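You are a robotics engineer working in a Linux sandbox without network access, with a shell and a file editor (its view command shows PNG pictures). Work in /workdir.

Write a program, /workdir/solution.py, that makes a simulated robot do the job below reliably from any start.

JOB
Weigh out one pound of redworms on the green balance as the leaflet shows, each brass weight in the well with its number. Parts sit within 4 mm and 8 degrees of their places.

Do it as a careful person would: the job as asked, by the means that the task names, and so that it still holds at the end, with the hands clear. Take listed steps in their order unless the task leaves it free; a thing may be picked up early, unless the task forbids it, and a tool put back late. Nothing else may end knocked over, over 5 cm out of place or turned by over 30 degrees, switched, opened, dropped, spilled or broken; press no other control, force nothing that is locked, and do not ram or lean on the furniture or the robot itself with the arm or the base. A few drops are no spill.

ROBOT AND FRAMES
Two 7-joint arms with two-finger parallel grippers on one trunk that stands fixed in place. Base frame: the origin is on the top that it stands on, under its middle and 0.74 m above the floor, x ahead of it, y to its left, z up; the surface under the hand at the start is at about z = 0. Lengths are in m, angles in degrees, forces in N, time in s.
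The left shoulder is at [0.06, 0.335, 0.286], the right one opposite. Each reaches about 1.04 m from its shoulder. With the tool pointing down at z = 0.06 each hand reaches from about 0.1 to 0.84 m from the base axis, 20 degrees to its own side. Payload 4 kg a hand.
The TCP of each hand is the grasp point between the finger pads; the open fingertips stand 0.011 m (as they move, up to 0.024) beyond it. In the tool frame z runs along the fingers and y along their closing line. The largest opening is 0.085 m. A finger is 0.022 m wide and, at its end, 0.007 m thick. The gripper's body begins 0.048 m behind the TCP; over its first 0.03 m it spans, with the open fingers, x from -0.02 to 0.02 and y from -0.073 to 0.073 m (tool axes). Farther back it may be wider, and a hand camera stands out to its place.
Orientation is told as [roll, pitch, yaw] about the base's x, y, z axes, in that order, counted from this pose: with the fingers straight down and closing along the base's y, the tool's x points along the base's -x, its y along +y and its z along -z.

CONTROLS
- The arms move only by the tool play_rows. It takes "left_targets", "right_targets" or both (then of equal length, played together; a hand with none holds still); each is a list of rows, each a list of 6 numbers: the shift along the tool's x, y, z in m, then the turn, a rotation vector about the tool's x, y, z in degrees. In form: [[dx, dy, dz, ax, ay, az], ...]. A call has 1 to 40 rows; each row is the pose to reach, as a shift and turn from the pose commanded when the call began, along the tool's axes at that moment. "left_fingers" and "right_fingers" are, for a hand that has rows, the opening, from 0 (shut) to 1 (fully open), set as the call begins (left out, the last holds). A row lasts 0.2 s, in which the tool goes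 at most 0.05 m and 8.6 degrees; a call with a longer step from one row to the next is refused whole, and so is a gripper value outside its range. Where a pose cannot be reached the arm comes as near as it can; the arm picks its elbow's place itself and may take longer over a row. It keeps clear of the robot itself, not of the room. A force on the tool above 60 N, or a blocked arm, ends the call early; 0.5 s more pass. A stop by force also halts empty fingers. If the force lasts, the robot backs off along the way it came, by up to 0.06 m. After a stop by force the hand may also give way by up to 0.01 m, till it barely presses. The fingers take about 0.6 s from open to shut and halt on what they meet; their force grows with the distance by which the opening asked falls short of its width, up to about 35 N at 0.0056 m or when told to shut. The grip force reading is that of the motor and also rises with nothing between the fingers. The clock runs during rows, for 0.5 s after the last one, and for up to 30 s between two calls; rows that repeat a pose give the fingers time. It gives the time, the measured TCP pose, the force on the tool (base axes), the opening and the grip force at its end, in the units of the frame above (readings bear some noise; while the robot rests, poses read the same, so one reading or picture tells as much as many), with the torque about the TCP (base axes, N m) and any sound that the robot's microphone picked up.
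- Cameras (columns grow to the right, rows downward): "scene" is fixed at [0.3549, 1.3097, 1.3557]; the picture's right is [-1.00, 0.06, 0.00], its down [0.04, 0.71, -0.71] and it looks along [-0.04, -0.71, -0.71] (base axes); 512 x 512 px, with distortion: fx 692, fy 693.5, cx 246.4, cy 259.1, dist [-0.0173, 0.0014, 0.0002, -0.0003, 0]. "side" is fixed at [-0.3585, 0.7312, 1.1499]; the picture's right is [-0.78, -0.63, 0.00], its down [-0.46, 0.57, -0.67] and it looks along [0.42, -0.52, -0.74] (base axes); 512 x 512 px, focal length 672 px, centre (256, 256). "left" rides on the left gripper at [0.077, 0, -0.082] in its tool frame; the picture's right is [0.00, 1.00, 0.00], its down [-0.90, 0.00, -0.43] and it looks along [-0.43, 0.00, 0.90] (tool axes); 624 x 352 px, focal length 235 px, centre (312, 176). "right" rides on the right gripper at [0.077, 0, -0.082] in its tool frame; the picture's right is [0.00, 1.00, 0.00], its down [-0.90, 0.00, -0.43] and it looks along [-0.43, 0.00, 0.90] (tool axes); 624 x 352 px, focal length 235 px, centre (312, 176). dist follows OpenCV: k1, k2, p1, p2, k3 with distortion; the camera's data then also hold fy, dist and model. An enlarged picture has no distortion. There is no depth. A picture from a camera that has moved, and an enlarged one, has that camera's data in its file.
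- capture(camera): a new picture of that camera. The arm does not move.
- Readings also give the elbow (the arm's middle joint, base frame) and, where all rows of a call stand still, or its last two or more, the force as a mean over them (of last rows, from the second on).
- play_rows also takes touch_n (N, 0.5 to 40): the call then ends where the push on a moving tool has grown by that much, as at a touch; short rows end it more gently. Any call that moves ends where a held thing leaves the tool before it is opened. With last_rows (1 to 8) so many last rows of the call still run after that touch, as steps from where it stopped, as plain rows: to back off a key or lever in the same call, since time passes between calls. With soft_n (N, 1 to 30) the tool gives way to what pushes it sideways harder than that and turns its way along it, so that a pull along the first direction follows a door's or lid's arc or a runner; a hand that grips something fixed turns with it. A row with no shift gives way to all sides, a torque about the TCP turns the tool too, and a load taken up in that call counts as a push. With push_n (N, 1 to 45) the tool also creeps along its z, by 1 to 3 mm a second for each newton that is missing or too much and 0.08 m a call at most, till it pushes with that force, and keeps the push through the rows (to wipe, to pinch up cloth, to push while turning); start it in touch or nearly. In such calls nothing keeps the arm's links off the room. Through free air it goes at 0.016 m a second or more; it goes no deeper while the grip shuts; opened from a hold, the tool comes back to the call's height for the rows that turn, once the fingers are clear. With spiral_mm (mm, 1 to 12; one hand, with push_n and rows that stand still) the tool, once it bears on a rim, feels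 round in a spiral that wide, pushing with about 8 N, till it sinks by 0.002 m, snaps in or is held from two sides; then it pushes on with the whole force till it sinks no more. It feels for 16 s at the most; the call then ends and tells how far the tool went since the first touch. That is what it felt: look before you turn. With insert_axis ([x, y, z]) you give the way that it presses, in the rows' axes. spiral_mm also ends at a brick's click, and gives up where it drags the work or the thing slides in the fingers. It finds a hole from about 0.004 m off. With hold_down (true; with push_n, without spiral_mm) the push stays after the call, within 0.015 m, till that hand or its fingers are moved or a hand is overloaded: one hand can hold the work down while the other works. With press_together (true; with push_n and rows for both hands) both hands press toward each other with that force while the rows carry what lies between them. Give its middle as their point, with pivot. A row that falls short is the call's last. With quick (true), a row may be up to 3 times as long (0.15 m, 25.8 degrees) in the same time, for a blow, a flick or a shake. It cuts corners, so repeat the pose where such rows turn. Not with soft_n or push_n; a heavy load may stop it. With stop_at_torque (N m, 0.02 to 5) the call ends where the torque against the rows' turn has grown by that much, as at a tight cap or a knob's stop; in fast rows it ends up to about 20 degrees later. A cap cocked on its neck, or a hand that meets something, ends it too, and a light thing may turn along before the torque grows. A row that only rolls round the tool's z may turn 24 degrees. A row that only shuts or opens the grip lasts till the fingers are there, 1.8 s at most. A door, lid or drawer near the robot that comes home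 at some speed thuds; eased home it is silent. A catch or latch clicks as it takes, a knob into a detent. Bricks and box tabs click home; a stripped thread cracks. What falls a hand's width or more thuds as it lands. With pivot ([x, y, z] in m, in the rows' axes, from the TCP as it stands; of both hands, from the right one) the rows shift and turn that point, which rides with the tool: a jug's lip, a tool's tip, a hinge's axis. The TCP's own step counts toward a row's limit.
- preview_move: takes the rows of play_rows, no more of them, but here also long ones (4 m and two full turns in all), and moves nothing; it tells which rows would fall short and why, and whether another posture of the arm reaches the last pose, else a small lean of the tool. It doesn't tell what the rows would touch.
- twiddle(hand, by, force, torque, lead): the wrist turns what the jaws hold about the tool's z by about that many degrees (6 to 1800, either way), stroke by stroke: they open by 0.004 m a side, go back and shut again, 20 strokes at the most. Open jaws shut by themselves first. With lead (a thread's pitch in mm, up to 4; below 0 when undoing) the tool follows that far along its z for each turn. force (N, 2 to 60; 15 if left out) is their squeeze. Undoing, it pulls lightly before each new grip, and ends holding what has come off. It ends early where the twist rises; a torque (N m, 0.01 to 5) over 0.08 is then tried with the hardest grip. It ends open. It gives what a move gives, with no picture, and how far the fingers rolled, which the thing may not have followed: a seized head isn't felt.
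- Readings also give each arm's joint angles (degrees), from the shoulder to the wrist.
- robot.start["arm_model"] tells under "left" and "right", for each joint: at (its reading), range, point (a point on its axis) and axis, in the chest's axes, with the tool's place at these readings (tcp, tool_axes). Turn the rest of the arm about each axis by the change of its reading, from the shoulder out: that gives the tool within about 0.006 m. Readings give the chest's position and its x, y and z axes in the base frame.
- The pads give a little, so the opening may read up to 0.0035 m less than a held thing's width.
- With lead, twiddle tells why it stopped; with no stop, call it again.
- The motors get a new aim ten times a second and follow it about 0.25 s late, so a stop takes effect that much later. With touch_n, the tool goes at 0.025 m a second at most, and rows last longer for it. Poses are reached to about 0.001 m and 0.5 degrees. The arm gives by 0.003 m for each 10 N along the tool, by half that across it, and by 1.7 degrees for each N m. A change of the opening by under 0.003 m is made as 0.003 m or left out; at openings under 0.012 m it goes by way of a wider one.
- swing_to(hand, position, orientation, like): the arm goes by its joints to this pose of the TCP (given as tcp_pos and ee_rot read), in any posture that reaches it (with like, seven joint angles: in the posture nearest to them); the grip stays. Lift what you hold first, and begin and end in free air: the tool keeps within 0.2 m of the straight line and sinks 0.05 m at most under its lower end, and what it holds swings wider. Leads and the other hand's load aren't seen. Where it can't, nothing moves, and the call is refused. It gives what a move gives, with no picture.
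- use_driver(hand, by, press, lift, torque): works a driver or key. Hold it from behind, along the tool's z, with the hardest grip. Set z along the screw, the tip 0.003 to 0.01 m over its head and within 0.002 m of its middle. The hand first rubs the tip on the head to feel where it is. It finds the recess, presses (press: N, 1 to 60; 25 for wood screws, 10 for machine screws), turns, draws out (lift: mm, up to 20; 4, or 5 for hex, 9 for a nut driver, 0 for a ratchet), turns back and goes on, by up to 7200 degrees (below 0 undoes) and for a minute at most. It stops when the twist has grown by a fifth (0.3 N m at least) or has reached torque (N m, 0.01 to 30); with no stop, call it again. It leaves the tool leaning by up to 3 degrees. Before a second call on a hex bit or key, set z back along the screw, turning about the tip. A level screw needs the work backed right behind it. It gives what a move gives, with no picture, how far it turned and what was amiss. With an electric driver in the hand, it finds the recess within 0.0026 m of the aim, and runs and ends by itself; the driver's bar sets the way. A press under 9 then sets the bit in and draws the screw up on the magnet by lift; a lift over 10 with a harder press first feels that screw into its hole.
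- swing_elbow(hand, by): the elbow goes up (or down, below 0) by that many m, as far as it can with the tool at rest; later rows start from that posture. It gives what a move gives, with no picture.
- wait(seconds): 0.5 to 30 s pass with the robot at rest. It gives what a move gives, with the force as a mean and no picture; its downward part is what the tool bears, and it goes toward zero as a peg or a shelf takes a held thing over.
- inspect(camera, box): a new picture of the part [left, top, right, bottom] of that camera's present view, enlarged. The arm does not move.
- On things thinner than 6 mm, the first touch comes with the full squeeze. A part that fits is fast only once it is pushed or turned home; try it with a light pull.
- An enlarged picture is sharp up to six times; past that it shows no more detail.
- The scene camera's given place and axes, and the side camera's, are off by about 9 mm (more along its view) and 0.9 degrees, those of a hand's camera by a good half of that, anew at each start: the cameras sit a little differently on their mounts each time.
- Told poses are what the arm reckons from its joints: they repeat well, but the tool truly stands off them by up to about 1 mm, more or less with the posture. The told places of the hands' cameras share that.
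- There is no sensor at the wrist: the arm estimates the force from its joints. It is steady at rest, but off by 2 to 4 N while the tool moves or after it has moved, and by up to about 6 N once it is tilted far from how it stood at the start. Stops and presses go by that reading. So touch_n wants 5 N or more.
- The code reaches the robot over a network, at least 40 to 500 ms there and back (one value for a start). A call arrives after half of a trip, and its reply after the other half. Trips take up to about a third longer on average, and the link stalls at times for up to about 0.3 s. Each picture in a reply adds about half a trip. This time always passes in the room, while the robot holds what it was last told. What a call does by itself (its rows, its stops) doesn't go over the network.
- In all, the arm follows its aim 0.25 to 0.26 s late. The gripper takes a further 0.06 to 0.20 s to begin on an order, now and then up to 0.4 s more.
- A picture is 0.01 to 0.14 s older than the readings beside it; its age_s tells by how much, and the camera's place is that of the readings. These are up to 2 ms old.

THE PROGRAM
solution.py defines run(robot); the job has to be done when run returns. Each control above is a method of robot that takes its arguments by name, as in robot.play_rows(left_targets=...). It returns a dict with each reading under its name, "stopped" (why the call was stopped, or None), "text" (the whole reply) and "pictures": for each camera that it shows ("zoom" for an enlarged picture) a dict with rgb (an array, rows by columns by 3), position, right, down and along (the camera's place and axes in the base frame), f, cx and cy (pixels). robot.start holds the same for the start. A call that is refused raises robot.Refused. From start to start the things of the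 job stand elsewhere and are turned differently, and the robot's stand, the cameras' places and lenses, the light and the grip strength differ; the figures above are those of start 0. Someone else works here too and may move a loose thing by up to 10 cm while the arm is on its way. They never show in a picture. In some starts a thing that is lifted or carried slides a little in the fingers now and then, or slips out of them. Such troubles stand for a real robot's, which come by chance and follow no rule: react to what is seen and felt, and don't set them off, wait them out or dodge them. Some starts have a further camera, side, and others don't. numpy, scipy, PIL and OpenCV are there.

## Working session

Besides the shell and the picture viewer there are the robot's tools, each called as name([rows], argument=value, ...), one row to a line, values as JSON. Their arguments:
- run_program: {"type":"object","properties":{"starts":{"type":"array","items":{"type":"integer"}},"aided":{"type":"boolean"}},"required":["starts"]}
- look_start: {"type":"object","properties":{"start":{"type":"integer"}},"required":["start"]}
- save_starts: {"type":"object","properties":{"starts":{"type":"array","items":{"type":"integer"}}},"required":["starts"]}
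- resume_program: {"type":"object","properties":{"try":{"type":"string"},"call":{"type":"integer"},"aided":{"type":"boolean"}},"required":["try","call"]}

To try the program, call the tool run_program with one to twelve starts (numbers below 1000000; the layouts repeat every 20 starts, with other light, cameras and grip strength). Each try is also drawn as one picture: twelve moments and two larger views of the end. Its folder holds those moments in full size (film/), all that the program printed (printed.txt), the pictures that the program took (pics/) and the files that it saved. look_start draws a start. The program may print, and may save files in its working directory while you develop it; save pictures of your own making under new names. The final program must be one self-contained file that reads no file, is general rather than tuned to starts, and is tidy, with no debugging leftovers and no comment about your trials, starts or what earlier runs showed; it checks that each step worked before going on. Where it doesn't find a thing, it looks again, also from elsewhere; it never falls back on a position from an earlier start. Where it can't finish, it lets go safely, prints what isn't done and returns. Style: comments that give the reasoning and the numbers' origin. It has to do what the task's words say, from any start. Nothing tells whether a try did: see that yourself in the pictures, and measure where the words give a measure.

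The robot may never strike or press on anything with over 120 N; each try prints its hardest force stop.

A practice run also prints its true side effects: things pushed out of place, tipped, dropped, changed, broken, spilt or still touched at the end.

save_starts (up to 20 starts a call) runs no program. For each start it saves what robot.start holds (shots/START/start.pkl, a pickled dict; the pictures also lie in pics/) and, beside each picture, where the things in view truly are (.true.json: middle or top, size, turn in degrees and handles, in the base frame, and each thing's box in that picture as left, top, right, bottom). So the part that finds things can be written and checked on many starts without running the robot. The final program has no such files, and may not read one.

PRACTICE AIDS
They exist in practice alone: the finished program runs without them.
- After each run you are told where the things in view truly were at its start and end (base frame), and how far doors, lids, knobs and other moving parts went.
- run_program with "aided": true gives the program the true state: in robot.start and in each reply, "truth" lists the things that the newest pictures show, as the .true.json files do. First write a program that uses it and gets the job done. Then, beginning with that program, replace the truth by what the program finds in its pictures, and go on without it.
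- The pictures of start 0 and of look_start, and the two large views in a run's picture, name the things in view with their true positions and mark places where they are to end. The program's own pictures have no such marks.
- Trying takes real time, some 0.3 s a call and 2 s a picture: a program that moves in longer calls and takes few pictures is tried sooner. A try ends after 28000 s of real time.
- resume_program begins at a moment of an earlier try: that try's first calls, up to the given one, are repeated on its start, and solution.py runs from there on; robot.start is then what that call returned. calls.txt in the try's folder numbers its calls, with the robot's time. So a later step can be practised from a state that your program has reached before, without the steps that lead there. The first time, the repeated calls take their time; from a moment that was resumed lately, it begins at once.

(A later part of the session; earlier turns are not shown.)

```bash
cd /workdir && cat src/40_kinematics.py src/60_fit.py src/65_search.py
```

```text
# ----------------------------------------------------------------------------
# Kinematics, from robot.start["arm_model"]
# ----------------------------------------------------------------------------
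HANDS = ("left", "right")
# The tool's axes at orientation [0, 0, 0]: fingers down, closing along y.
FINGERS_DOWN = np.diag([-1.0, 1.0, -1.0, 1.0])


def tool_pose(reply, hand):
    pose = np.eye(4)
    pose[:3, :3] = Rotation.from_euler("xyz", reply[hand + "_ee_rot"], degrees=True).as_matrix()
    pose[:3, 3] = reply[hand + "_tcp_pos"]
    return pose @ FINGERS_DOWN


def turns(axis, radians):
    """Rotation matrices about one axis for an array of angles."""
    k = np.cross(np.eye(3), axis)
    radians = radians[:, None, None]
    return np.eye(3) + np.sin(radians) * k + (1 - np.cos(radians)) * (k @ k)


class Chain:
    """One arm. Postures are rows of seven angles in degrees."""

    def __init__(self, start, hand):
        model = start["arm_model"][hand]
        chest = rigid(start["chest position"])
        chest[:3, :3] = np.array(start["chest axes"]).T
        self.at = np.array(model["at"])
        self.range = np.array(model["range"])
        self.points = carry(chest, model["point"])
        self.axes = unit(np.array(model["axis"]) @ chest[:3, :3].T)
        self.tool = rigid(carry(chest, model["tcp"]))
        self.tool[:3, :3] = Rotation.from_matrix(
            chest[:3, :3] @ np.array(model["tool_axes"]).T).as_matrix()
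        # With all joints at zero the arm stands straight up, its axes along
        # z, y, z, y, z, y, z: that gives the lengths and signs for solve().
        tool, points, axes = (a[0] for a in self.forward(np.zeros((1, 7))))
        self.signs = np.sign(axes.sum(1))
        self.straight = tool[:3, :3]
        self.shoulder = np.r_[points[0, :2], points[1, 2]]
        self.upper, self.fore = points[3, 2] - points[1, 2], points[5, 2] - points[3, 2]
        self.hand = tool[2, 3] - points[5, 2]

    def forward(self, q):
        """For each posture: the tool's pose, and each joint's point and axis."""
        n = len(q)
        r, p = np.tile(np.eye(3), (n, 1, 1)), np.zeros((n, 3))
        points, axes = np.empty((n, 7, 3)), np.empty((n, 7, 3))
        for j in range(7):
            points[:, j], axes[:, j] = r @ self.points[j] + p, r @ self.axes[j]
            r = r @ turns(self.axes[j], np.radians(q[:, j] - self.at[j]))
            p = points[:, j] - r @ self.points[j]
        tool = np.tile(np.eye(4), (n, 1, 1))
        tool[:, :3, :3], tool[:, :3, 3] = r @ self.tool[:3, :3], r @ self.tool[:3, 3] + p
        return tool, points, axes

    def pose(self, q):
        return self.forward(np.array([q], float))[0][0]

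    def follow(self, q, poses, steps=4):
        """The postures nearest to q that reach the poses, and which of them do."""
        q = np.array(q, float)
        for step in range(steps + 1):
            tool, points, axes = self.forward(q)
            off = poses[:, :3, :3] @ tool[:, :3, :3].transpose(0, 2, 1)
            miss = np.c_[poses[:, :3, 3] - tool[:, :3, 3],
                         0.3 * Rotation.from_matrix(off).as_rotvec()]
            if step == steps:
                return q, np.linalg.norm(miss, axis=1) < 0.001
            jac = np.concatenate([np.cross(axes, tool[:, None, :3, 3] - points), 0.3 * axes], 2)
            gram = jac.transpose(0, 2, 1) @ jac + 1e-5 * np.eye(6)
            q += np.degrees(np.clip(jac @ np.linalg.solve(gram, miss[..., None]), -0.3, 0.3)[..., 0])

    def slack(self, q):
        """Degrees left to the nearest joint limit."""
        return np.minimum(q - self.range[:, 0], self.range[:, 1] - q).min(-1)

    def solve(self, poses, swivels=(0, -25, 25, -50, 50)):
        """Postures for the poses, and the index of the pose that each one reaches.

        The third joint is set to each swivel (0 keeps the elbow up); shoulder,
        elbow and wrist then follow as for ball joints, and follow() takes up
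        the centimetre by which the real links are set off sideways.
        """
        index = np.repeat(np.arange(len(poses)), len(swivels))
        poses = poses[index]
        t3 = np.radians(np.tile(swivels, len(poses) // len(swivels)))
        w = poses[:, :3, 3] - self.hand * poses[:, :3, 2] - self.shoulder
        cos4 = ((w ** 2).sum(1) - self.upper ** 2 - self.fore ** 2) / (2 * self.upper * self.fore)
        t4 = np.arccos(np.clip(cos4, -1, 1))
        bent = self.fore * np.sin(t4)
        out = np.sqrt(np.maximum((w[:, :2] ** 2).sum(1) - (bent * np.sin(t3)) ** 2, 0))
        t1 = np.arctan2(w[:, 1], w[:, 0]) - np.arctan2(bent * np.sin(t3), out)
        t2 = np.arctan2(out, w[:, 2]) - np.arctan2(bent * np.cos(t3), self.upper + self.fore * np.cos(t4))
        arm = turns(Z, t1) @ turns(Y, t2) @ turns(Z, t3) @ turns(Y, t4)
        m = arm.transpose(0, 2, 1) @ poses[:, :3, :3] @ self.straight.T
        # Of the wrist's two solutions, the one that stays clear of the fifth joint's limits.
        side = np.where(m[:, 0, 2] > -0.7 * np.hypot(m[:, 0, 2], m[:, 1, 2]), 1, -1)
        t5 = np.arctan2(side * m[:, 1, 2], side * m[:, 0, 2])
        t6 = side * np.arccos(np.clip(m[:, 2, 2], -1, 1))
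        t7 = np.arctan2(side * m[:, 2, 1], -side * m[:, 2, 0])
        q = (np.degrees(np.c_[t1, t2, t3, t4, t5, t6, t7]) * self.signs + 180) % 360 - 180
        near = (np.abs(cos4) < 1) & (self.slack(q) > -5)
        if not near.any():
            return np.zeros((0, 7)), np.zeros(0, int)
        q, reached = self.follow(q[near], poses[near], 3)
        good = reached & (self.slack(q) > 0)
        return q[good], index[near][good]


# ----------------------------------------------------------------------------
# Fitting a shape's edges to pictures
# ----------------------------------------------------------------------------
# A shape that is truly there shows 0.65 to 0.95 of its edges as a rule; chance matches give up to 0.5.
# A faint match will do for a thing that is expected, but not to prove that one is there.
FAINT, FOUND, CLEAR = 0.5, 0.58, 0.65


def doubt(across, up, lean, turn, frame=np.eye(4)):
    """How far a pose may be off: the matrix that takes six unit errors to a twist in the thing's frame.

    across, up: metres along x and y, and along z. lean, turn: degrees about these. across and lean
    may be pairs. The axes are those of frame, which is told in the thing's.
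    """
    spans = np.r_[np.broadcast_to(across, 2), up, np.radians(np.r_[np.broadcast_to(lean, 2), turn])] + 1e-5
    r = frame[:3, :3]
    return np.block([[r, np.cross(np.eye(3), frame[:3, 3]) @ r], [0 * r, r]]) * spans


def visible_edges(thing, view, blockers):
    """The thing's edge points that the view can show, in the thing's frame."""
    eye = carry(inv(thing.pose), view.eye)
    edges = thing.shape.edges(eye)
    points = carry(thing.pose, edges[:, :3])
    keep = view.inside(view.project(points), 4) & ~hidden(thing.shape.solids, eye, edges[:, :3], 0.0003)
    keep[keep] = ~hidden(view.fingers + blockers, view.eye, points[keep], -0.001)
    return edges[keep]


def project_edges(view, pose, edges):
    """Each edge point's pixel place, and the direction across the edge there, toward the thing's axis."""
    uv = view.project(carry(pose, edges[:, :3]))
    along = unit(view.project(carry(pose, edges[:, :3] + 1e-4 * edges[:, 3:])) - uv)
    across, inward = along[:, ::-1] * [1, -1], view.project(carry(pose, edges[:, :3] * Z)) - uv
    return uv, across * np.where((across * inward).sum(1, keepdims=True) < 0, -1, 1)


def nearest_edges(view, thing, edges, reach):
    """Searches across each edge point for a step in colour, within about reach pixels.

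    Returns the direction across, the step's offset in pixels and how sure it is, from 0 to 1.
    A change of hue counts more than one of brightness, which may be a shadow's.
    """
    uv, across = project_edges(view, thing.pose, edges)
    # Worms are 2 mm thick; a mean over twice that along the edge blurs them and keeps the cup.
    stride = max(1, round(0.0009 * view.scale(thing.middle))) if thing.shape.clear else 1
    n = int(2.5 * reach) + 2 + stride
    steps = np.arange(-n, n + 1)
    places = uv[:, None] + steps[:, None] * across[:, None]
    along = stride * across[:, None, ::-1] * [-1, 1]
    profile = sample(view.rgb, np.clip([places + k * along for k in (-3, -1, 1, 3)], 0, view.size - 1)).mean(0)
    change, middle = (profile[:, 2:] - profile[:, :-2]) / 2, profile[:, 1:-1] + 10
    bright = (change * unit(middle)).sum(2)
    slope = np.sqrt(bright ** 2 + 6 * np.maximum((change ** 2).sum(2) - bright ** 2, 0))
    a, b, c = slope[:, :-2], slope[:, 1:-1], slope[:, 2:]
    offset = steps[2:-2] + np.clip(0.5 * (a - c) / np.minimum(a - 2 * b + c, -1e-6), -0.5, 0.5)
    contrast = b / (middle[:, 1:-1].mean(2) + 20)
    sure = ((b >= a) & (b > c)) * contrast ** 2 / (contrast ** 2 + 0.05 ** 2)
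    if thing.shape.clear:
        # The outline of a clear wall is fainter than the worms behind it, and not red.
        # Its near rim is where the milky wall ends and the bare, redder worms begin.
        redness = np.log(middle[..., 0] / middle[..., 1]) - view.camera.cast[0]
        outline = ramp(-redness[:, :-2], -0.55, -0.35) * ramp(-redness[:, 2:], -0.75, -0.5)
        rise = cv2.filter2D(redness, -1, np.sign(np.arange(-stride - 1, stride + 2))[None] / (stride + 1),
                            borderType=cv2.BORDER_REPLICATE)
        near_rim = thing.shape.near_rim(carry(inv(thing.pose), view.eye), edges[:, :3])
        sure = sure * np.where(near_rim[:, None], 1.3 * ramp(rise[:, 1:-1], 0.06, 0.25), outline)
    best = (sure * np.exp(-0.5 * (offset / reach) ** 2)).argmax(1)
    rows = np.arange(len(uv))
    return across, offset[rows, best], sure[rows, best]


def fit(sights, doubts, reach, blockers=lambda thing: [], calibrate=False):
    """Moves things until their edges lie on those in the pictures (robust Gauss-Newton).

    sights: pairs of a thing and a view of it. doubts: a doubt() for each thing. reach: how far off
    the edges may be at first, in metres. Each view's pose may give a little, and with calibrate
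    the cameras' mounts do too. Returns the share of the visible edges that were found.
    """
    views = list(dict.fromkeys(view for _, view in sights))
    cameras = list(dict.fromkeys(view.camera for view in views)) if calibrate else []
    # With one view, its own error is left in the thing's pose, as a hand that moves on from there needs it.
    loose = views if len(views) > 1 else []
    for view in views:
        view.error = np.eye(4)
    owners = [*doubts, *loose, *cameras]
    slot = {owner: np.arange(6 * i, 6 * i + 6) for i, owner in enumerate(owners)}
    to_units = block_diag(*(np.linalg.inv(doubts[o] if o in doubts else np.diag(o.DOUBT)) for o in owners))
    stiffness = to_units.T @ to_units
    first = {thing: thing.pose for thing in doubts}
    for stage, share in enumerate((1, 1, 0.7, 0.5, 0.35, 0.25, 0.15, 0.1, 0, 0)):
        if stage in (0, 7):
            edges = [visible_edges(thing, view, blockers(thing)) for thing, view in sights]
        moved = np.concatenate([twist(inv(first[o]) @ o.pose if o in doubts else o.error) for o in owners])
        matrix, pull, found = stiffness.copy(), -stiffness @ moved, []
        for (thing, view), points in zip(sights, edges):
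            if len(points) < 6:
                continue
            scale = view.scale(thing.middle)
            # In the end edges are held to 0.25 mm, the shapes' own accuracy, or to a pixel.
            close = max(1.0, 0.00025 * scale)
            width = max(close, share * reach * scale)
            across, offset, sure = nearest_edges(view, thing, points, width)
            found += list(ramp(sure, 0.1, 0.5) * np.exp(-0.5 * (offset / close) ** 2))
            # How each offset changes with a twist of the thing, and with one of the camera.
            local = inv(view.pose) @ thing.pose
            seen = carry(local, points[:, :3])
            rate = np.c_[across, -(across * seen[:, :2]).sum(1) / seen[:, 2]] * view.f / seen[:, 2:]
            own = rate @ local[:3, :3]
            blocks = [(thing, np.c_[own, np.cross(points[:, :3], own)])]
            blocks += [(o, -np.c_[rate, np.cross(seen, rate)]) for o in (view, view.camera) if o in slot]
            index = np.concatenate([slot[o] for o, _ in blocks])
            jac = np.concatenate([block for _, block in blocks], 1)
            # Neighbouring points share their errors, so a sight counts as 60 points at the most.
            weight = sure / (1 + (offset / width) ** 2) ** 2 / (0.4 * width) ** 2 * min(1, 60 / len(points))
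            matrix[np.ix_(index, index)] += jac.T @ (jac * weight[:, None])
            pull[index] += jac.T @ (weight * offset)
        step = np.linalg.solve(matrix, pull)
        for owner in owners:
            change = rigid(*step[slot[owner]].reshape(2, 3))
            if owner in doubts:
                owner.pose = owner.pose @ change
            else:
                owner.error = owner.error @ change
    return sum(found) / max(len(found), 20)  # a handful of points proves nothing


def best_fit(guesses, views, doubts, reach, blockers):
    """Fits each guess and returns the best: (share of its edges found, thing)."""
    shares = [fit([(guess, view) for view in views], {guess: doubts}, reach, lambda _: blockers) for guess in guesses]
    return max(shares), guesses[int(np.argmax(shares))]


def refined(thing, views, doubts, blockers):
    """The best fit about the thing's pose: (share of its edges found, thing).

    Reflections and edges that run side by side can hold a fit in a wrong place, so it is begun
    from several poses; one that ends far from the expected pose must fit that much better.
    """
    def attempt(pose, errors, slack, reach):
        start = Thing(thing.shape, pose @ rigid(*(doubts @ errors).reshape(2, 3)))
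        share, fitted = best_fit([start], views, slack * doubts, reach, blockers)
        surprise = np.linalg.solve(doubts, twist(inv(thing.pose) @ fitted.pose))
        return share - 0.04 * np.log1p(surprise @ surprise / 2), share, fitted

    tries = [attempt(thing.pose, np.zeros(6), *how) for how in ((0.2, 0.001), (1, 0.003))]
    if max(share for _, share, _ in tries) < thing.shape.sure:
        leans = [(0, 0, 0, r * np.cos(a + r), r * np.sin(a + r), 0) for r in (1.2, 2.4) for a in np.arange(6) * np.pi / 3]
        shifts = [(x, y, 0, 0, 0, 0) for x, y in product((-1.5, 0, 1.5), repeat=2)] + [(0, 0, z, 0, 0, 0) for z in (-1.5, 1.5)]
        tries += [attempt(thing.pose, errors, 1, 0.003) for errors in leans * (not thing.shape.level) + shifts]
    best = max(tries, key=itemgetter(0))
    nudges = np.random.default_rng(0).normal(0, 0.4, (3, 6))
    return max([best] + [attempt(best[2].pose, errors, 0.7, 0.0015) for errors in nudges], key=itemgetter(0))[1:]


# ----------------------------------------------------------------------------
# Searching pictures for things whose pose is not known
# ----------------------------------------------------------------------------
def search_face(shape, views, frame, xs, ys, turns, known=()):
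    """Slides and turns a shape's face in its own plane to where the pictures show its edges.

    frame: the shape's pose at no shift. xs, ys: the spans of shift. Returns (score, pose).
    The pictures are laid on that plane, where edges that truly lie in it coincide. An edge's
    direction is kept as a complex number with the angle doubled, so its sign does not matter.
    """
    cell = 0.002
    edges = shape.creases
    points, along = carry(inv(shape.face), edges[:, :3]), edges[:, 3:] @ shape.face[:3, :3]
    flat = np.abs(points[:, 2]) < 0.001
    points, along = points[flat, :2] @ [1, 1j], along[flat, :2] @ [1, 1j]
    n = int(np.abs(points).max() / cell) + 2
    gx, gy = (np.arange(round(a / cell) - n, round(b / cell) + n + 1) * cell for a, b in (xs, ys))
    plane = frame @ shape.face
    grid = carry(plane, np.dstack([*np.meshgrid(gx, gy), np.zeros((len(gy), len(gx)))]))
    field, tint, count = np.zeros(grid.shape[:2], complex), 0.0, np.full(grid.shape[:2], 0.5)
    for view in views:
        uv = view.project(grid)
        free = cv2.erode(sample(view.free(known, False), uv), np.ones((5, 5)))
        if not free.any():
            continue
        flat_rgb = np.log(sample(cv2.GaussianBlur(view.rgb, (0, 0), max(0.5, view.f / 1000)), uv) + 15)
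        slope = cv2.Sobel(flat_rgb, -1, 0, 1) - 1j * cv2.Sobel(flat_rgb, -1, 1, 0)
        doubled = (slope ** 2).mean(2)
        field = field + free * doubled / (np.abs(doubled) + 0.3 ** 2)
        tint, count = tint + free * sample(view.colour(shape.tint), uv), count + free
    field = cv2.GaussianBlur(np.dstack([field.real / count, field.imag / count, tint / count]), (0, 0), 1.3)
    best = (-1, frame)
    for turn in turns:
        turning = np.exp(1j * np.radians(turn))
        ij = np.round(np.c_[(points * turning).real, (points * turning).imag] / cell).astype(np.int32) + n
        doubled = (along * turning) ** 2 / len(points)
        kernel = np.zeros((2 * n + 1, 2 * n + 1, 3))
        cv2.fillConvexPoly(kernel, cv2.convexHull(ij), (0, 0, 1))
        kernel *= 0.15 / kernel.sum()  # the colour inside only tips the scale
        np.add.at(kernel, (ij[:, 1], ij[:, 0]), np.c_[doubled.real, doubled.imag, 0 * doubled.real])
        score = cv2.matchTemplate(field.astype(np.float32), kernel.astype(np.float32), cv2.TM_CCORR)
        i, j = np.unravel_index(score.argmax(), score.shape)
        if score[i, j] > best[0]:
            best = (float(score[i, j]), plane @ rigid((gx[j + n], gy[i + n], 0)) @ spin(Z, turn) @ inv(shape.face))
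    return best


def likeliest_spot(colour, views, known, allowed):
    """Where the pictures agree most on a patch of that colour: (score, point).

    allowed(points) tells where to consider. The heights cover the bench and the balance.
    """
    cell, radius = 0.004, {"brass": 0.011, "red": 0.024}[colour]
    xy = np.dstack(np.meshgrid(np.arange(-0.06, 0.74, cell), np.arange(-0.8, 0.9, cell)))
    best = (0.0, None)
    for level, z in enumerate(radius * 1.7 + np.array([0, 0.02, 0.05, 0.09])):
        grid = np.dstack([xy, np.full(xy.shape[:2], z)])
        hits, count = 0.0, 0.8
        for view in views:
            uv, free = view.project(grid), view.free(known)
            hits, count = hits + sample(view.colour(colour) * free, uv), count + sample(free, uv)
        score = cv2.GaussianBlur(hits / count, (0, 0), 0.6 * radius / cell) * (1 - 0.1 * level)
        peaks = (score == cv2.dilate(score, np.ones((5, 5)))) & (score > best[0]) & (score > 0.02)
        points, score = grid[peaks], score[peaks] * allowed(grid[peaks])
        if len(points) and score.max() > best[0]:
            best = (float(score.max()), points[score.argmax()])
    return best


def attitudes():
    """Turns that point a thing's axis every way, about 22 degrees apart."""
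    return [spin(Z, a) @ spin(Y, t) for t in (0, 20, 45, 70, 95, 120, 150, 180)
            for a in np.linspace(0, 360, int(18 * np.sin(np.radians(t))) + 1, endpoint=False)]


def search_round(shapes, views, middle, known, span):
    """Poses within span of middle whose outlines cover most of the colour, the best first.

    Returns (gain, thing) pairs; the gain is the area of colour covered less that of what is not.
    """
    cell = max(shape.radius for shape in shapes) / 20
    steps = np.arange(-span, span + cell, 1.5 * cell)
    middles = middle + np.stack(np.meshgrid(steps, steps, steps), -1).reshape(-1, 3)
    n, frames = 26, []
    for view in views:
        zoom = 1 / (cell * view.scale(middle))
        size = tuple(np.round(view.size * zoom).astype(int))
        colour = view.colour(shapes[0].colour)
        # A glint is white whatever it lies on, so it counts neither way.
        free = view.free(known) * np.maximum(colour, ramp(-view.rgb.min(2), -235, -215))
        colour, free = (cv2.resize(a, size, interpolation=cv2.INTER_AREA) for a in (colour * free, free))
        # Each outline is slid over the picture by way of the spectra.
        padded = [cv2.getOptimalDFTSize(side + 2 * n) for side in colour.shape]
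        spectra = np.fft.rfft2([colour, free], padded)
        frames.append((view, zoom, spectra, padded, (view.project(middles) + 0.5) * zoom - 0.5 + n))
    found = []
    for shape, turn in product(shapes, attitudes()):
        pose = rigid(middle) @ turn @ rigid(-shape.middle)
        gain = 0.0
        for view, zoom, spectra, padded, places in frames:
            def drawn(parts):
                kernel = np.zeros((2 * n + 1, 2 * n + 1), np.float32)
                for points in parts:
                    uv = (view.project(carry(pose, points.reshape(-1, 3))) - view.project(middle)) * zoom + n
                    cv2.fillConvexPoly(kernel, cv2.convexHull(np.round(8 * uv).astype(np.int32)), 1, shift=3)
                return cv2.blur(kernel, (3, 3)) ** 2  # takes back the half pixel that drawing adds
            reward = drawn(shape.coloured)
            cost = 0.5 * reward
            if shape.clear:
                # A cup's wall mirrors the bench when seen aslant; its top is all red, its foot grey.
                foot, top = (drawn([disc]) for disc in shape.coloured[0])
                slant = angle(view.eye - middle, pose[:3, 2])
                top, foot = top * (slant < 75), foot * (slant > 105)
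                reward, cost = reward + top - 1.5 * foot, 0.25 * (reward - foot) + 0.8 * top
            kernels = np.array([reward, -cost], np.float32)[:, ::-1, ::-1]
            gains = np.fft.irfft2((spectra * np.fft.rfft2(kernels, padded)).sum(0), padded)
            gain = gain + sample(gains, places) * cell ** 2 / len(views)
        # Nothing sinks into the bench.
        gain[middles[:, 2] - middle[2] + carry(pose, shape.shell)[:, 2].min() < -0.004] = -1
        found.append((float(gain.max()), Thing(shape, rigid(middles[gain.argmax()] - middle) @ pose)))
    return sorted(found, key=itemgetter(0), reverse=True)


def identify_round(shapes, views, middle, known, span):
    """The weight or cup near middle, fitted: (share of its edges found, thing)."""
    ranked = [thing for _, thing in search_round(shapes, views, middle, known, span)]
    # Outlines alone tell little of which end is the top, so the best is also tried the other way round.
    best = ranked[0]
    guesses = ranked[:6] + [Thing(best.shape, best.pose @ turned_about(np.eye(4), best.shape.middle, spin(X, 180)))]
    blockers = [solid for thing in known for solid in thing.solids]
    _, best = best_fit(guesses, views, doubt(0.005, 0.005, 15, 0), 0.003, blockers)
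    return refined(best, views, doubt(0.003, 0.003, 7, 0, rigid(best.shape.middle)), blockers)


def identify_flat(thing, views, blockers):
    """A tray or the balance, fitted from a rough pose: (share of its edges found, thing).

    Its outline leaves open which way round it stands, how a tray leans and how the beam tips.
    """
    shape, pose = thing.shape, thing.pose
    if isinstance(shape, Balance):
        doubts = doubt(0.006, 0.001, 0, 3)
        guesses = [Thing(s, pose @ spin(Z, turn)) for s in (BALANCE, *TIPPED) for turn in (0, 180)]
    else:
        doubts = doubt(0.006, 0.006, 5, 3)
        leans = [np.eye(4)] + [spin(Z, a) @ spin(Y, 9) @ spin(Z, -a) for a in range(0, 360, 60)]
        guesses = [Thing(shape, pose @ shape.face @ lean @ inv(shape.face)) for lean in leans]
        pose = best_fit(guesses, views, doubts, 0.006, blockers)[1].pose
        guesses = [Thing(shape, pose @ spin(Z, turn)) for turn in range(0, 360, 90 * len(shape.turns))]
    return refined(best_fit(guesses, views, doubts, 0.004, blockers)[1], views, doubts / 2, blockers)


def calibrate(things, views, reach):
    """Fits the cameras' mounts, along with flat things that are seen from many sides."""
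    def blockers(thing):
        return [solid for other in things if other is not thing and other.shape is not BOARD for solid in other.solids]

    doubts = {t: doubt(0.01, 0.004, 4, 4) if isinstance(t.shape, Tray) else doubt(0.01, 0, 0, 4) for t in things}
    sights = [(thing, view) for thing in things for view in views if view.inside(view.project(thing.shell)).any()]
    return fit(sights, doubts, reach, blockers, calibrate=True)
```

```bash
cd /workdir && cat dev/wrap.py dev/state.py dev/drops.py dev/ed.py; cat /tmp/d7.py; ps aux | grep python | head
```

```text
# ---- dev wrapper (not part of the final program) ----
import pickle, time, traceback
_S = dict(n=0, t=0.0, truth=[], out=None, views=[])
def _say(*a):
    if _S['out'] is None: return
    print(f"[{_S['n']:3d} {_S['t']:6.1f}s]", *a, file=_S['out'], flush=True)
def _mm(v): return '(' + ','.join(f'{1e3*x:.1f}' for x in v) + ')'
_KEY = {'8 oz ': 'eight', '4 oz ': 'four ', '2 oz ': 'two o', 'cup o': 'redwo', 'black': 'black', 'white': 'white', 'green': 'green'}
def _true(thing):
    k = _KEY.get(thing.shape.name[:5])
    c = [t for t in _S['truth'] if k and t['name'].startswith(k)]
    if not c: return ''
    t = min(c, key=lambda t: np.linalg.norm(np.array(t['centre']) - thing.middle))
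    return f" | err{_mm(thing.middle - t['centre'])} true tilt {t.get('tilt')} yaw {t.get('yaw')}"
def _desc(t): return f"{t.shape.name[:9]} at{_mm(t.middle)} tilt {tilt(t.pose):.1f} yaw {heading(t.pose):.1f}"
class _Rec:
    def __init__(s, robot, save=True):
        s._r, s.start, s.Refused = robot, robot.start, robot.Refused
        s.f = open('rec.pkl', 'wb') if save else None
        s.dump(dict(robot.start))
    def dump(s, x):
        if s.f: pickle.dump(x, s.f); s.f.flush()
    def __getattr__(s, name):
        def call(**kw):
            _S['n'] += 1
            try: r = getattr(s._r, name)(**kw)
            except s._r.Refused as e:
                s.dump((name, kw, str(e))); _say('REFUSED', name, str(e)[:200]); raise
            s.dump((name, kw, dict(r)))
            _S['t'] = r.get('time', _S['t'])
            if r.get('truth') and r.get('pictures'): _S['truth'] = r['truth']
            if r.get('stopped'): _say('STOPPED', name, r['stopped'])
            if name == 'play_rows':
                h = 'left' if 'left_targets' in kw else 'right'
                _say('   rows', h, len(kw[h + '_targets']), {k: (round(v, 3) if isinstance(v, float) else v) for k, v in kw.items() if 'targets' not in k}, 'tcp', _mm(r[h + '_tcp_pos']), 'F', r[h + '_contact_force'], 'w', r[h + '_width'], 'g', r[h + '_grasp_force'])
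            return r
        return call
def _wrap(owner, name, after=None, before=None):
    g = globals(); f = g[name] if owner is None else getattr(owner, name)
    def w(*a, **k):
        pre = before(*a, **k) if before else None
        t0 = time.process_time(); r = f(*a, **k); _S['cpu'] = time.process_time() - t0
        if after: after(r, pre, *a, **k)
        return r
    if owner is None: g[name] = w
    else: setattr(owner, name, w)
def _a(r, pre, *a, **k):
    if _S.get('fresh', True) or r[0] > _S['share']: _S['share'] = r[0]; _S['best'] = r[1]
    _S['fresh'] = False
_wrap(None, 'refined', _a)
def _a(r, pre, scene, thing, views, doubts):
    d = twist(inv(pre) @ _S['best'].pose)
    _say(f"refit {'ok ' if r else 'BAD'} {_S['share']:.2f} {_desc(thing)} moved{_mm(_S['best'].middle - carry(pre, thing.shape.middle))} {np.degrees(np.linalg.norm(d[3:])):.1f}deg views {[v.n for v in views]}" + _true(thing))
    _S['views'].append((_S['n'], views, Thing(_S['best'].shape, _S['best'].pose), Thing(thing.shape, pre)))
_wrap(Scene, 'refit', _a, lambda scene, thing, *a: (_S.update(fresh=True), thing.pose)[1])
def _a(r, pre, arm, *a, **k): r.n, r.width, r.hand, _S['look'] = _S['n'], arm.width, arm.name, r
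_wrap(Arm, 'look', _a)
def _a(r, pre, shapes, views, *a, **k):
    _say(f"identify {r[0]:.2f} {_desc(r[1])} views {[v.n for v in views]}" + _true(r[1])); _S['views'].append((_S['n'], views, Thing(r[1].shape, r[1].pose), None))
_wrap(None, 'identify_round', _a); _wrap(None, 'identify_flat', _a)
def _plan(p): return p and f"{p.arm.name} {_desc(p.thing)} cost {p.cost:.2f} hold lean {lean_of(p.hold.pose):.0f} z {p.hold.pose[2,3]*1e3:.0f} w {p.hold.width*1e3:.0f} open {p.opening*1e3:.0f} final {p.stow.final} goal{_mm(p.stow.goal[:3,3])}"
def _state(sc): return dict(n=_S['n'], things=[(t.shape.name, getattr(t.shape, 'lean', 0), t.pose) for t in sc.things], arms=[(a.q, a.pose, a.width, a.camera.error, a.camera.cast) for a in sc.arms])
_wrap(None, 'choose', lambda r, pre, *a: _say(f"PLAN ({_S['cpu']:.0f}s)", _plan(r)), lambda sc, *a: _S.setdefault('states', []).append(_state(sc)))
_wrap(None, 'recover', None, lambda scene, s: _say('SETBACK', s, [t.shape.name for t in s.doubted], '@', [f.name for f in traceback.extract_tb(s.__traceback__) if f.name != 'w'][1:]))
_wrap(Scene, 'first_look', lambda r, pre, s: _say('FIRST LOOK missing', [m.name for m in s.missing()], 'cal', [_mm(a.camera.error[:3, 3]) for a in s.arms]), lambda s: _S.update(scene=s))
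def _a(r, pre, scene, arm):
    t = arm.held; v = _S['look']; _S['views'].append((_S['n'], [v], Thing(t.shape, t.pose), Thing(t.shape, v.tool @ pre)))
    _say(f"gauge {_S['share']:.2f} {_desc(t)} slid", _mm(carry(arm.grip, t.shape.middle) - carry(pre, t.shape.middle)), np.degrees(twist(arm.grip @ inv(pre))[3:]).round(1), 'lag', _mm(arm.lag[:3, 3]), _true(t))
_wrap(None, 'gauge', _a, lambda scene, arm: (_S.update(fresh=True), arm.grip)[1])
def _dump(path):
    fits = [(n, [dict(n=v.n, pose=v.pose, width=v.width, hand=v.hand) for v in views], best.shape.name, best.pose, pre and pre.pose) for n, views, best, pre in _S['views']]
    pickle.dump(dict(fits=fits, states=_S.get('states'), cams={a.name: (a.camera.error, a.camera.cast) for a in _S['scene'].arms}), open(path, 'wb'))
_run = run
def run(robot, save=True, out='diag.txt'):
    _S['out'] = open(out, 'w'); t0 = time.process_time()
    try: _run(_Rec(robot, save))
    except Exception:
        _say(traceback.format_exc()); print(traceback.format_exc()[-400:])
        if not save: raise
    if save: _dump('fits.pkl')
    print(f"calls {_S['n']} time {_S['t']:.0f} cpu {time.process_time()-t0:.0f}")
# state.py: builds a Scene (current src) from a state saved by the wrapper, with a robot that just goes where told
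import sys; sys.path.insert(0,'/workdir/dev')
from replay import *
globals().update(program()); import os
class Fake:
    class Refused(Exception): pass
    def __init__(s,st): s.start=st; s.r=dict(st)
    def swing_to(s,hand,position,orientation,like):
        s.r=dict(s.r); s.r[hand+'_tcp_pos']=position; s.r[hand+'_ee_rot']=orientation; s.r[hand+'_joint angles']=like; return s.r
def first(d):
    return pickle.load(open(rundir(d)+'/rec.pkl','rb'))
def scene_from(start,state):
    sc=Scene(Fake(start)); shapes={s.name:s for s in (*WANTED,BOARD,LEAFLET)}
    for name,lean,pose in state['things']:
        sh=shapes[name]
        if lean: sh=TIPPED[lean>0]
        sc.things.append(Thing(sh,pose))
    sc.note_places(); sc.room.learn_bounds(sc.all(LEAFLET)[0]); sc.room.travel=.078; sc.floor=[Thing(FLOOR,sc.all(LEAFLET)[0].pose)]
    for a,(q,pose,w,e,c) in zip(sc.arms,state['arms']): a.q,a.pose,a.width,a.camera.error,a.camera.cast=q,pose,w,e,c
    return sc
def states(d):
    d=rundir(d)
    if os.path.exists(d+'/states.pkl'): return pickle.load(open(d+'/states.pkl','rb'))
    return pickle.load(open(d+'/fits.pkl','rb'))['states']
def open_places(sc): return next(filter(None,[[p for p in step if not sc.occupant(p)] for step in STEPS]),None)
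# drops.py: random resting poses of a dropped thing in recorded scenes
import sys; sys.path.insert(0,'/workdir/dev')
from state import *
import time
RUNS=sorted(glob.glob('/workdir/runs/009_start*')+glob.glob('/workdir/runs/010_start*'))
RUNS=[r for r in RUNS if os.path.exists(r+'/fits.pkl') and '10_start18' not in r and states(r)]
def clearance(sc,t,skip=()):
    sh=t.shell
    g=min([distance(s,sh).min() for o in sc.things if o is not t and o not in skip for s in o.solids]+[distance(s,sh).min() for s in sc.room.columns+sc.room.mast+sc.room.walls])
    for o in sc.things:
        if o is not t and o not in skip and np.linalg.norm(o.middle-t.middle)<o.shape.radius+t.shape.radius: g=min(g,min(distance(s,o.shell).min() for s in t.solids))
    return g
TILT={EIGHT.name:90,FOUR.name:90.5,TWO.name:100,CUP.name:86.5}
def sample_drop(seed):
    rng=np.random.default_rng(seed)
    while True:
        d=RUNS[rng.integers(len(RUNS))]; S=states(d); st=S[rng.integers(len(S))]
        sc=scene_from(first(d),st); places=open_places(sc)
        if not places or not places[0].shape.round or sc.missing(): continue
        place=places[rng.integers(len(places))]; L=sc.loose(place.shape)
        if not L: continue
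        t=L[rng.integers(len(L))]; a,b=t.middle,sc.seat(place)[:3,3]
        p=a+(b-a)*rng.uniform(0.3,1.1)+rng.normal(0,.05,3)
        if not 0.05<p[0]<0.6: continue
        up=rng.random()<.2; yaw=rng.uniform(0,360)
        pose=spin(Z,yaw)@spin(Y,0 if up else TILT[t.shape.name]); pose=pose@rigid(-t.shape.middle); pose=rigid(-carry(pose,t.shape.shell)[:,2].min()*Z)@pose
        z=0
        for bd in sc.all(BOARD):
            if (np.abs(carry(inv(bd.pose),p)[:2])<Board.HALF).all(): z=Board.THICK
        t.pose=rigid((p[0],p[1],z+.0003))@pose
        if clearance(sc,t)<0: continue
        if not up:
            way=carry(spin(Z,yaw+90+rng.normal(0,35)),X)
            for _ in range(int(rng.exponential(.05)/.002)):
                old=t.pose; t.pose=rigid(.002*way)@old
                inb=[(np.abs(carry(inv(bd.pose),t.middle)[:2])<np.array(Board.HALF)-.01).all() for bd in sc.all(BOARD)]
                if clearance(sc,t)<0 or (z and not any(inb)) or t.middle[0]<.03: t.pose=old; break
        return d,sc,t,place
def describe(sc,t):
    b=sc.all(BALANCE)[0]; loc=carry(inv(b.pose),t.middle); ax=b.pose[:3,:3].T@t.pose[:3,2]
    near=min([(np.linalg.norm((o.middle-t.middle)[:2]),o.shape.name[:4]) for o in sc.things if o is not t and o.shape.round and not o.place],default=(9,''))
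    return f"{t.shape.name[:4]} at {(t.middle*1e3).round()} tilt {tilt(t.pose):.0f} local {(loc[:2]*1e3).round()} axis {np.degrees(np.arctan2(ax[1],ax[0])):.0f} near {near[0]*1e3:.0f} {near[1]}"
import os
def sub(f,a,b,n=1):
    f='/workdir/'+f if os.path.exists('/workdir/'+f) else f'/workdir/src/{f}.py'; s=open(f).read(); assert s.count(a)==n,(f,a,s.count(a)); open(f,'w').write(s.replace(a,b))
import sys; sys.path.insert(0,'/workdir/dev')
from drops import *
def one(seed):
    d,sc,t,place=sample_drop(seed); t0=time.process_time(); out=f"{seed} {describe(sc,t)}"
    def tryit(f,*a):
        for arm in sc.nearest_arms(t):
            arm.other.park(); p=f(sc,arm,t,*a)
            if p: return p
    for k in range(5):
        p=tryit(plan_move,place)
        if p: return out+f" OK {p.cost:.1f} {'axial' if abs(p.hold.pose[2,1])>.9 else ''} {time.process_time()-t0:.0f}s"
        others=[o for o in sc.things if o is not t and o.shape.round and not o.place and np.linalg.norm(o.middle-t.middle)<.12]
        for o in others: sc.things.remove(o)
        if others: out+=' clear'; continue
        p=tryit(plan_push)
        if not p: break
        t.pose=rigid(p.stroke-.012*unit(p.stroke))@t.pose; out+=f' push({p.cost:.1f})'
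    return out+f" NONE {time.process_time()-t0:.0f}s"
from multiprocessing import Pool
S=pickle.load(open('/tmp/hard.pkl','rb'))
with Pool(2) as p:
    for l in p.imap(one,S[int(sys.argv[1]):int(sys.argv[2])]): print(l,flush=True)
agent    14682  0.0  0.0   4320  2672 ?        S    02:01   0:00 grep python
```

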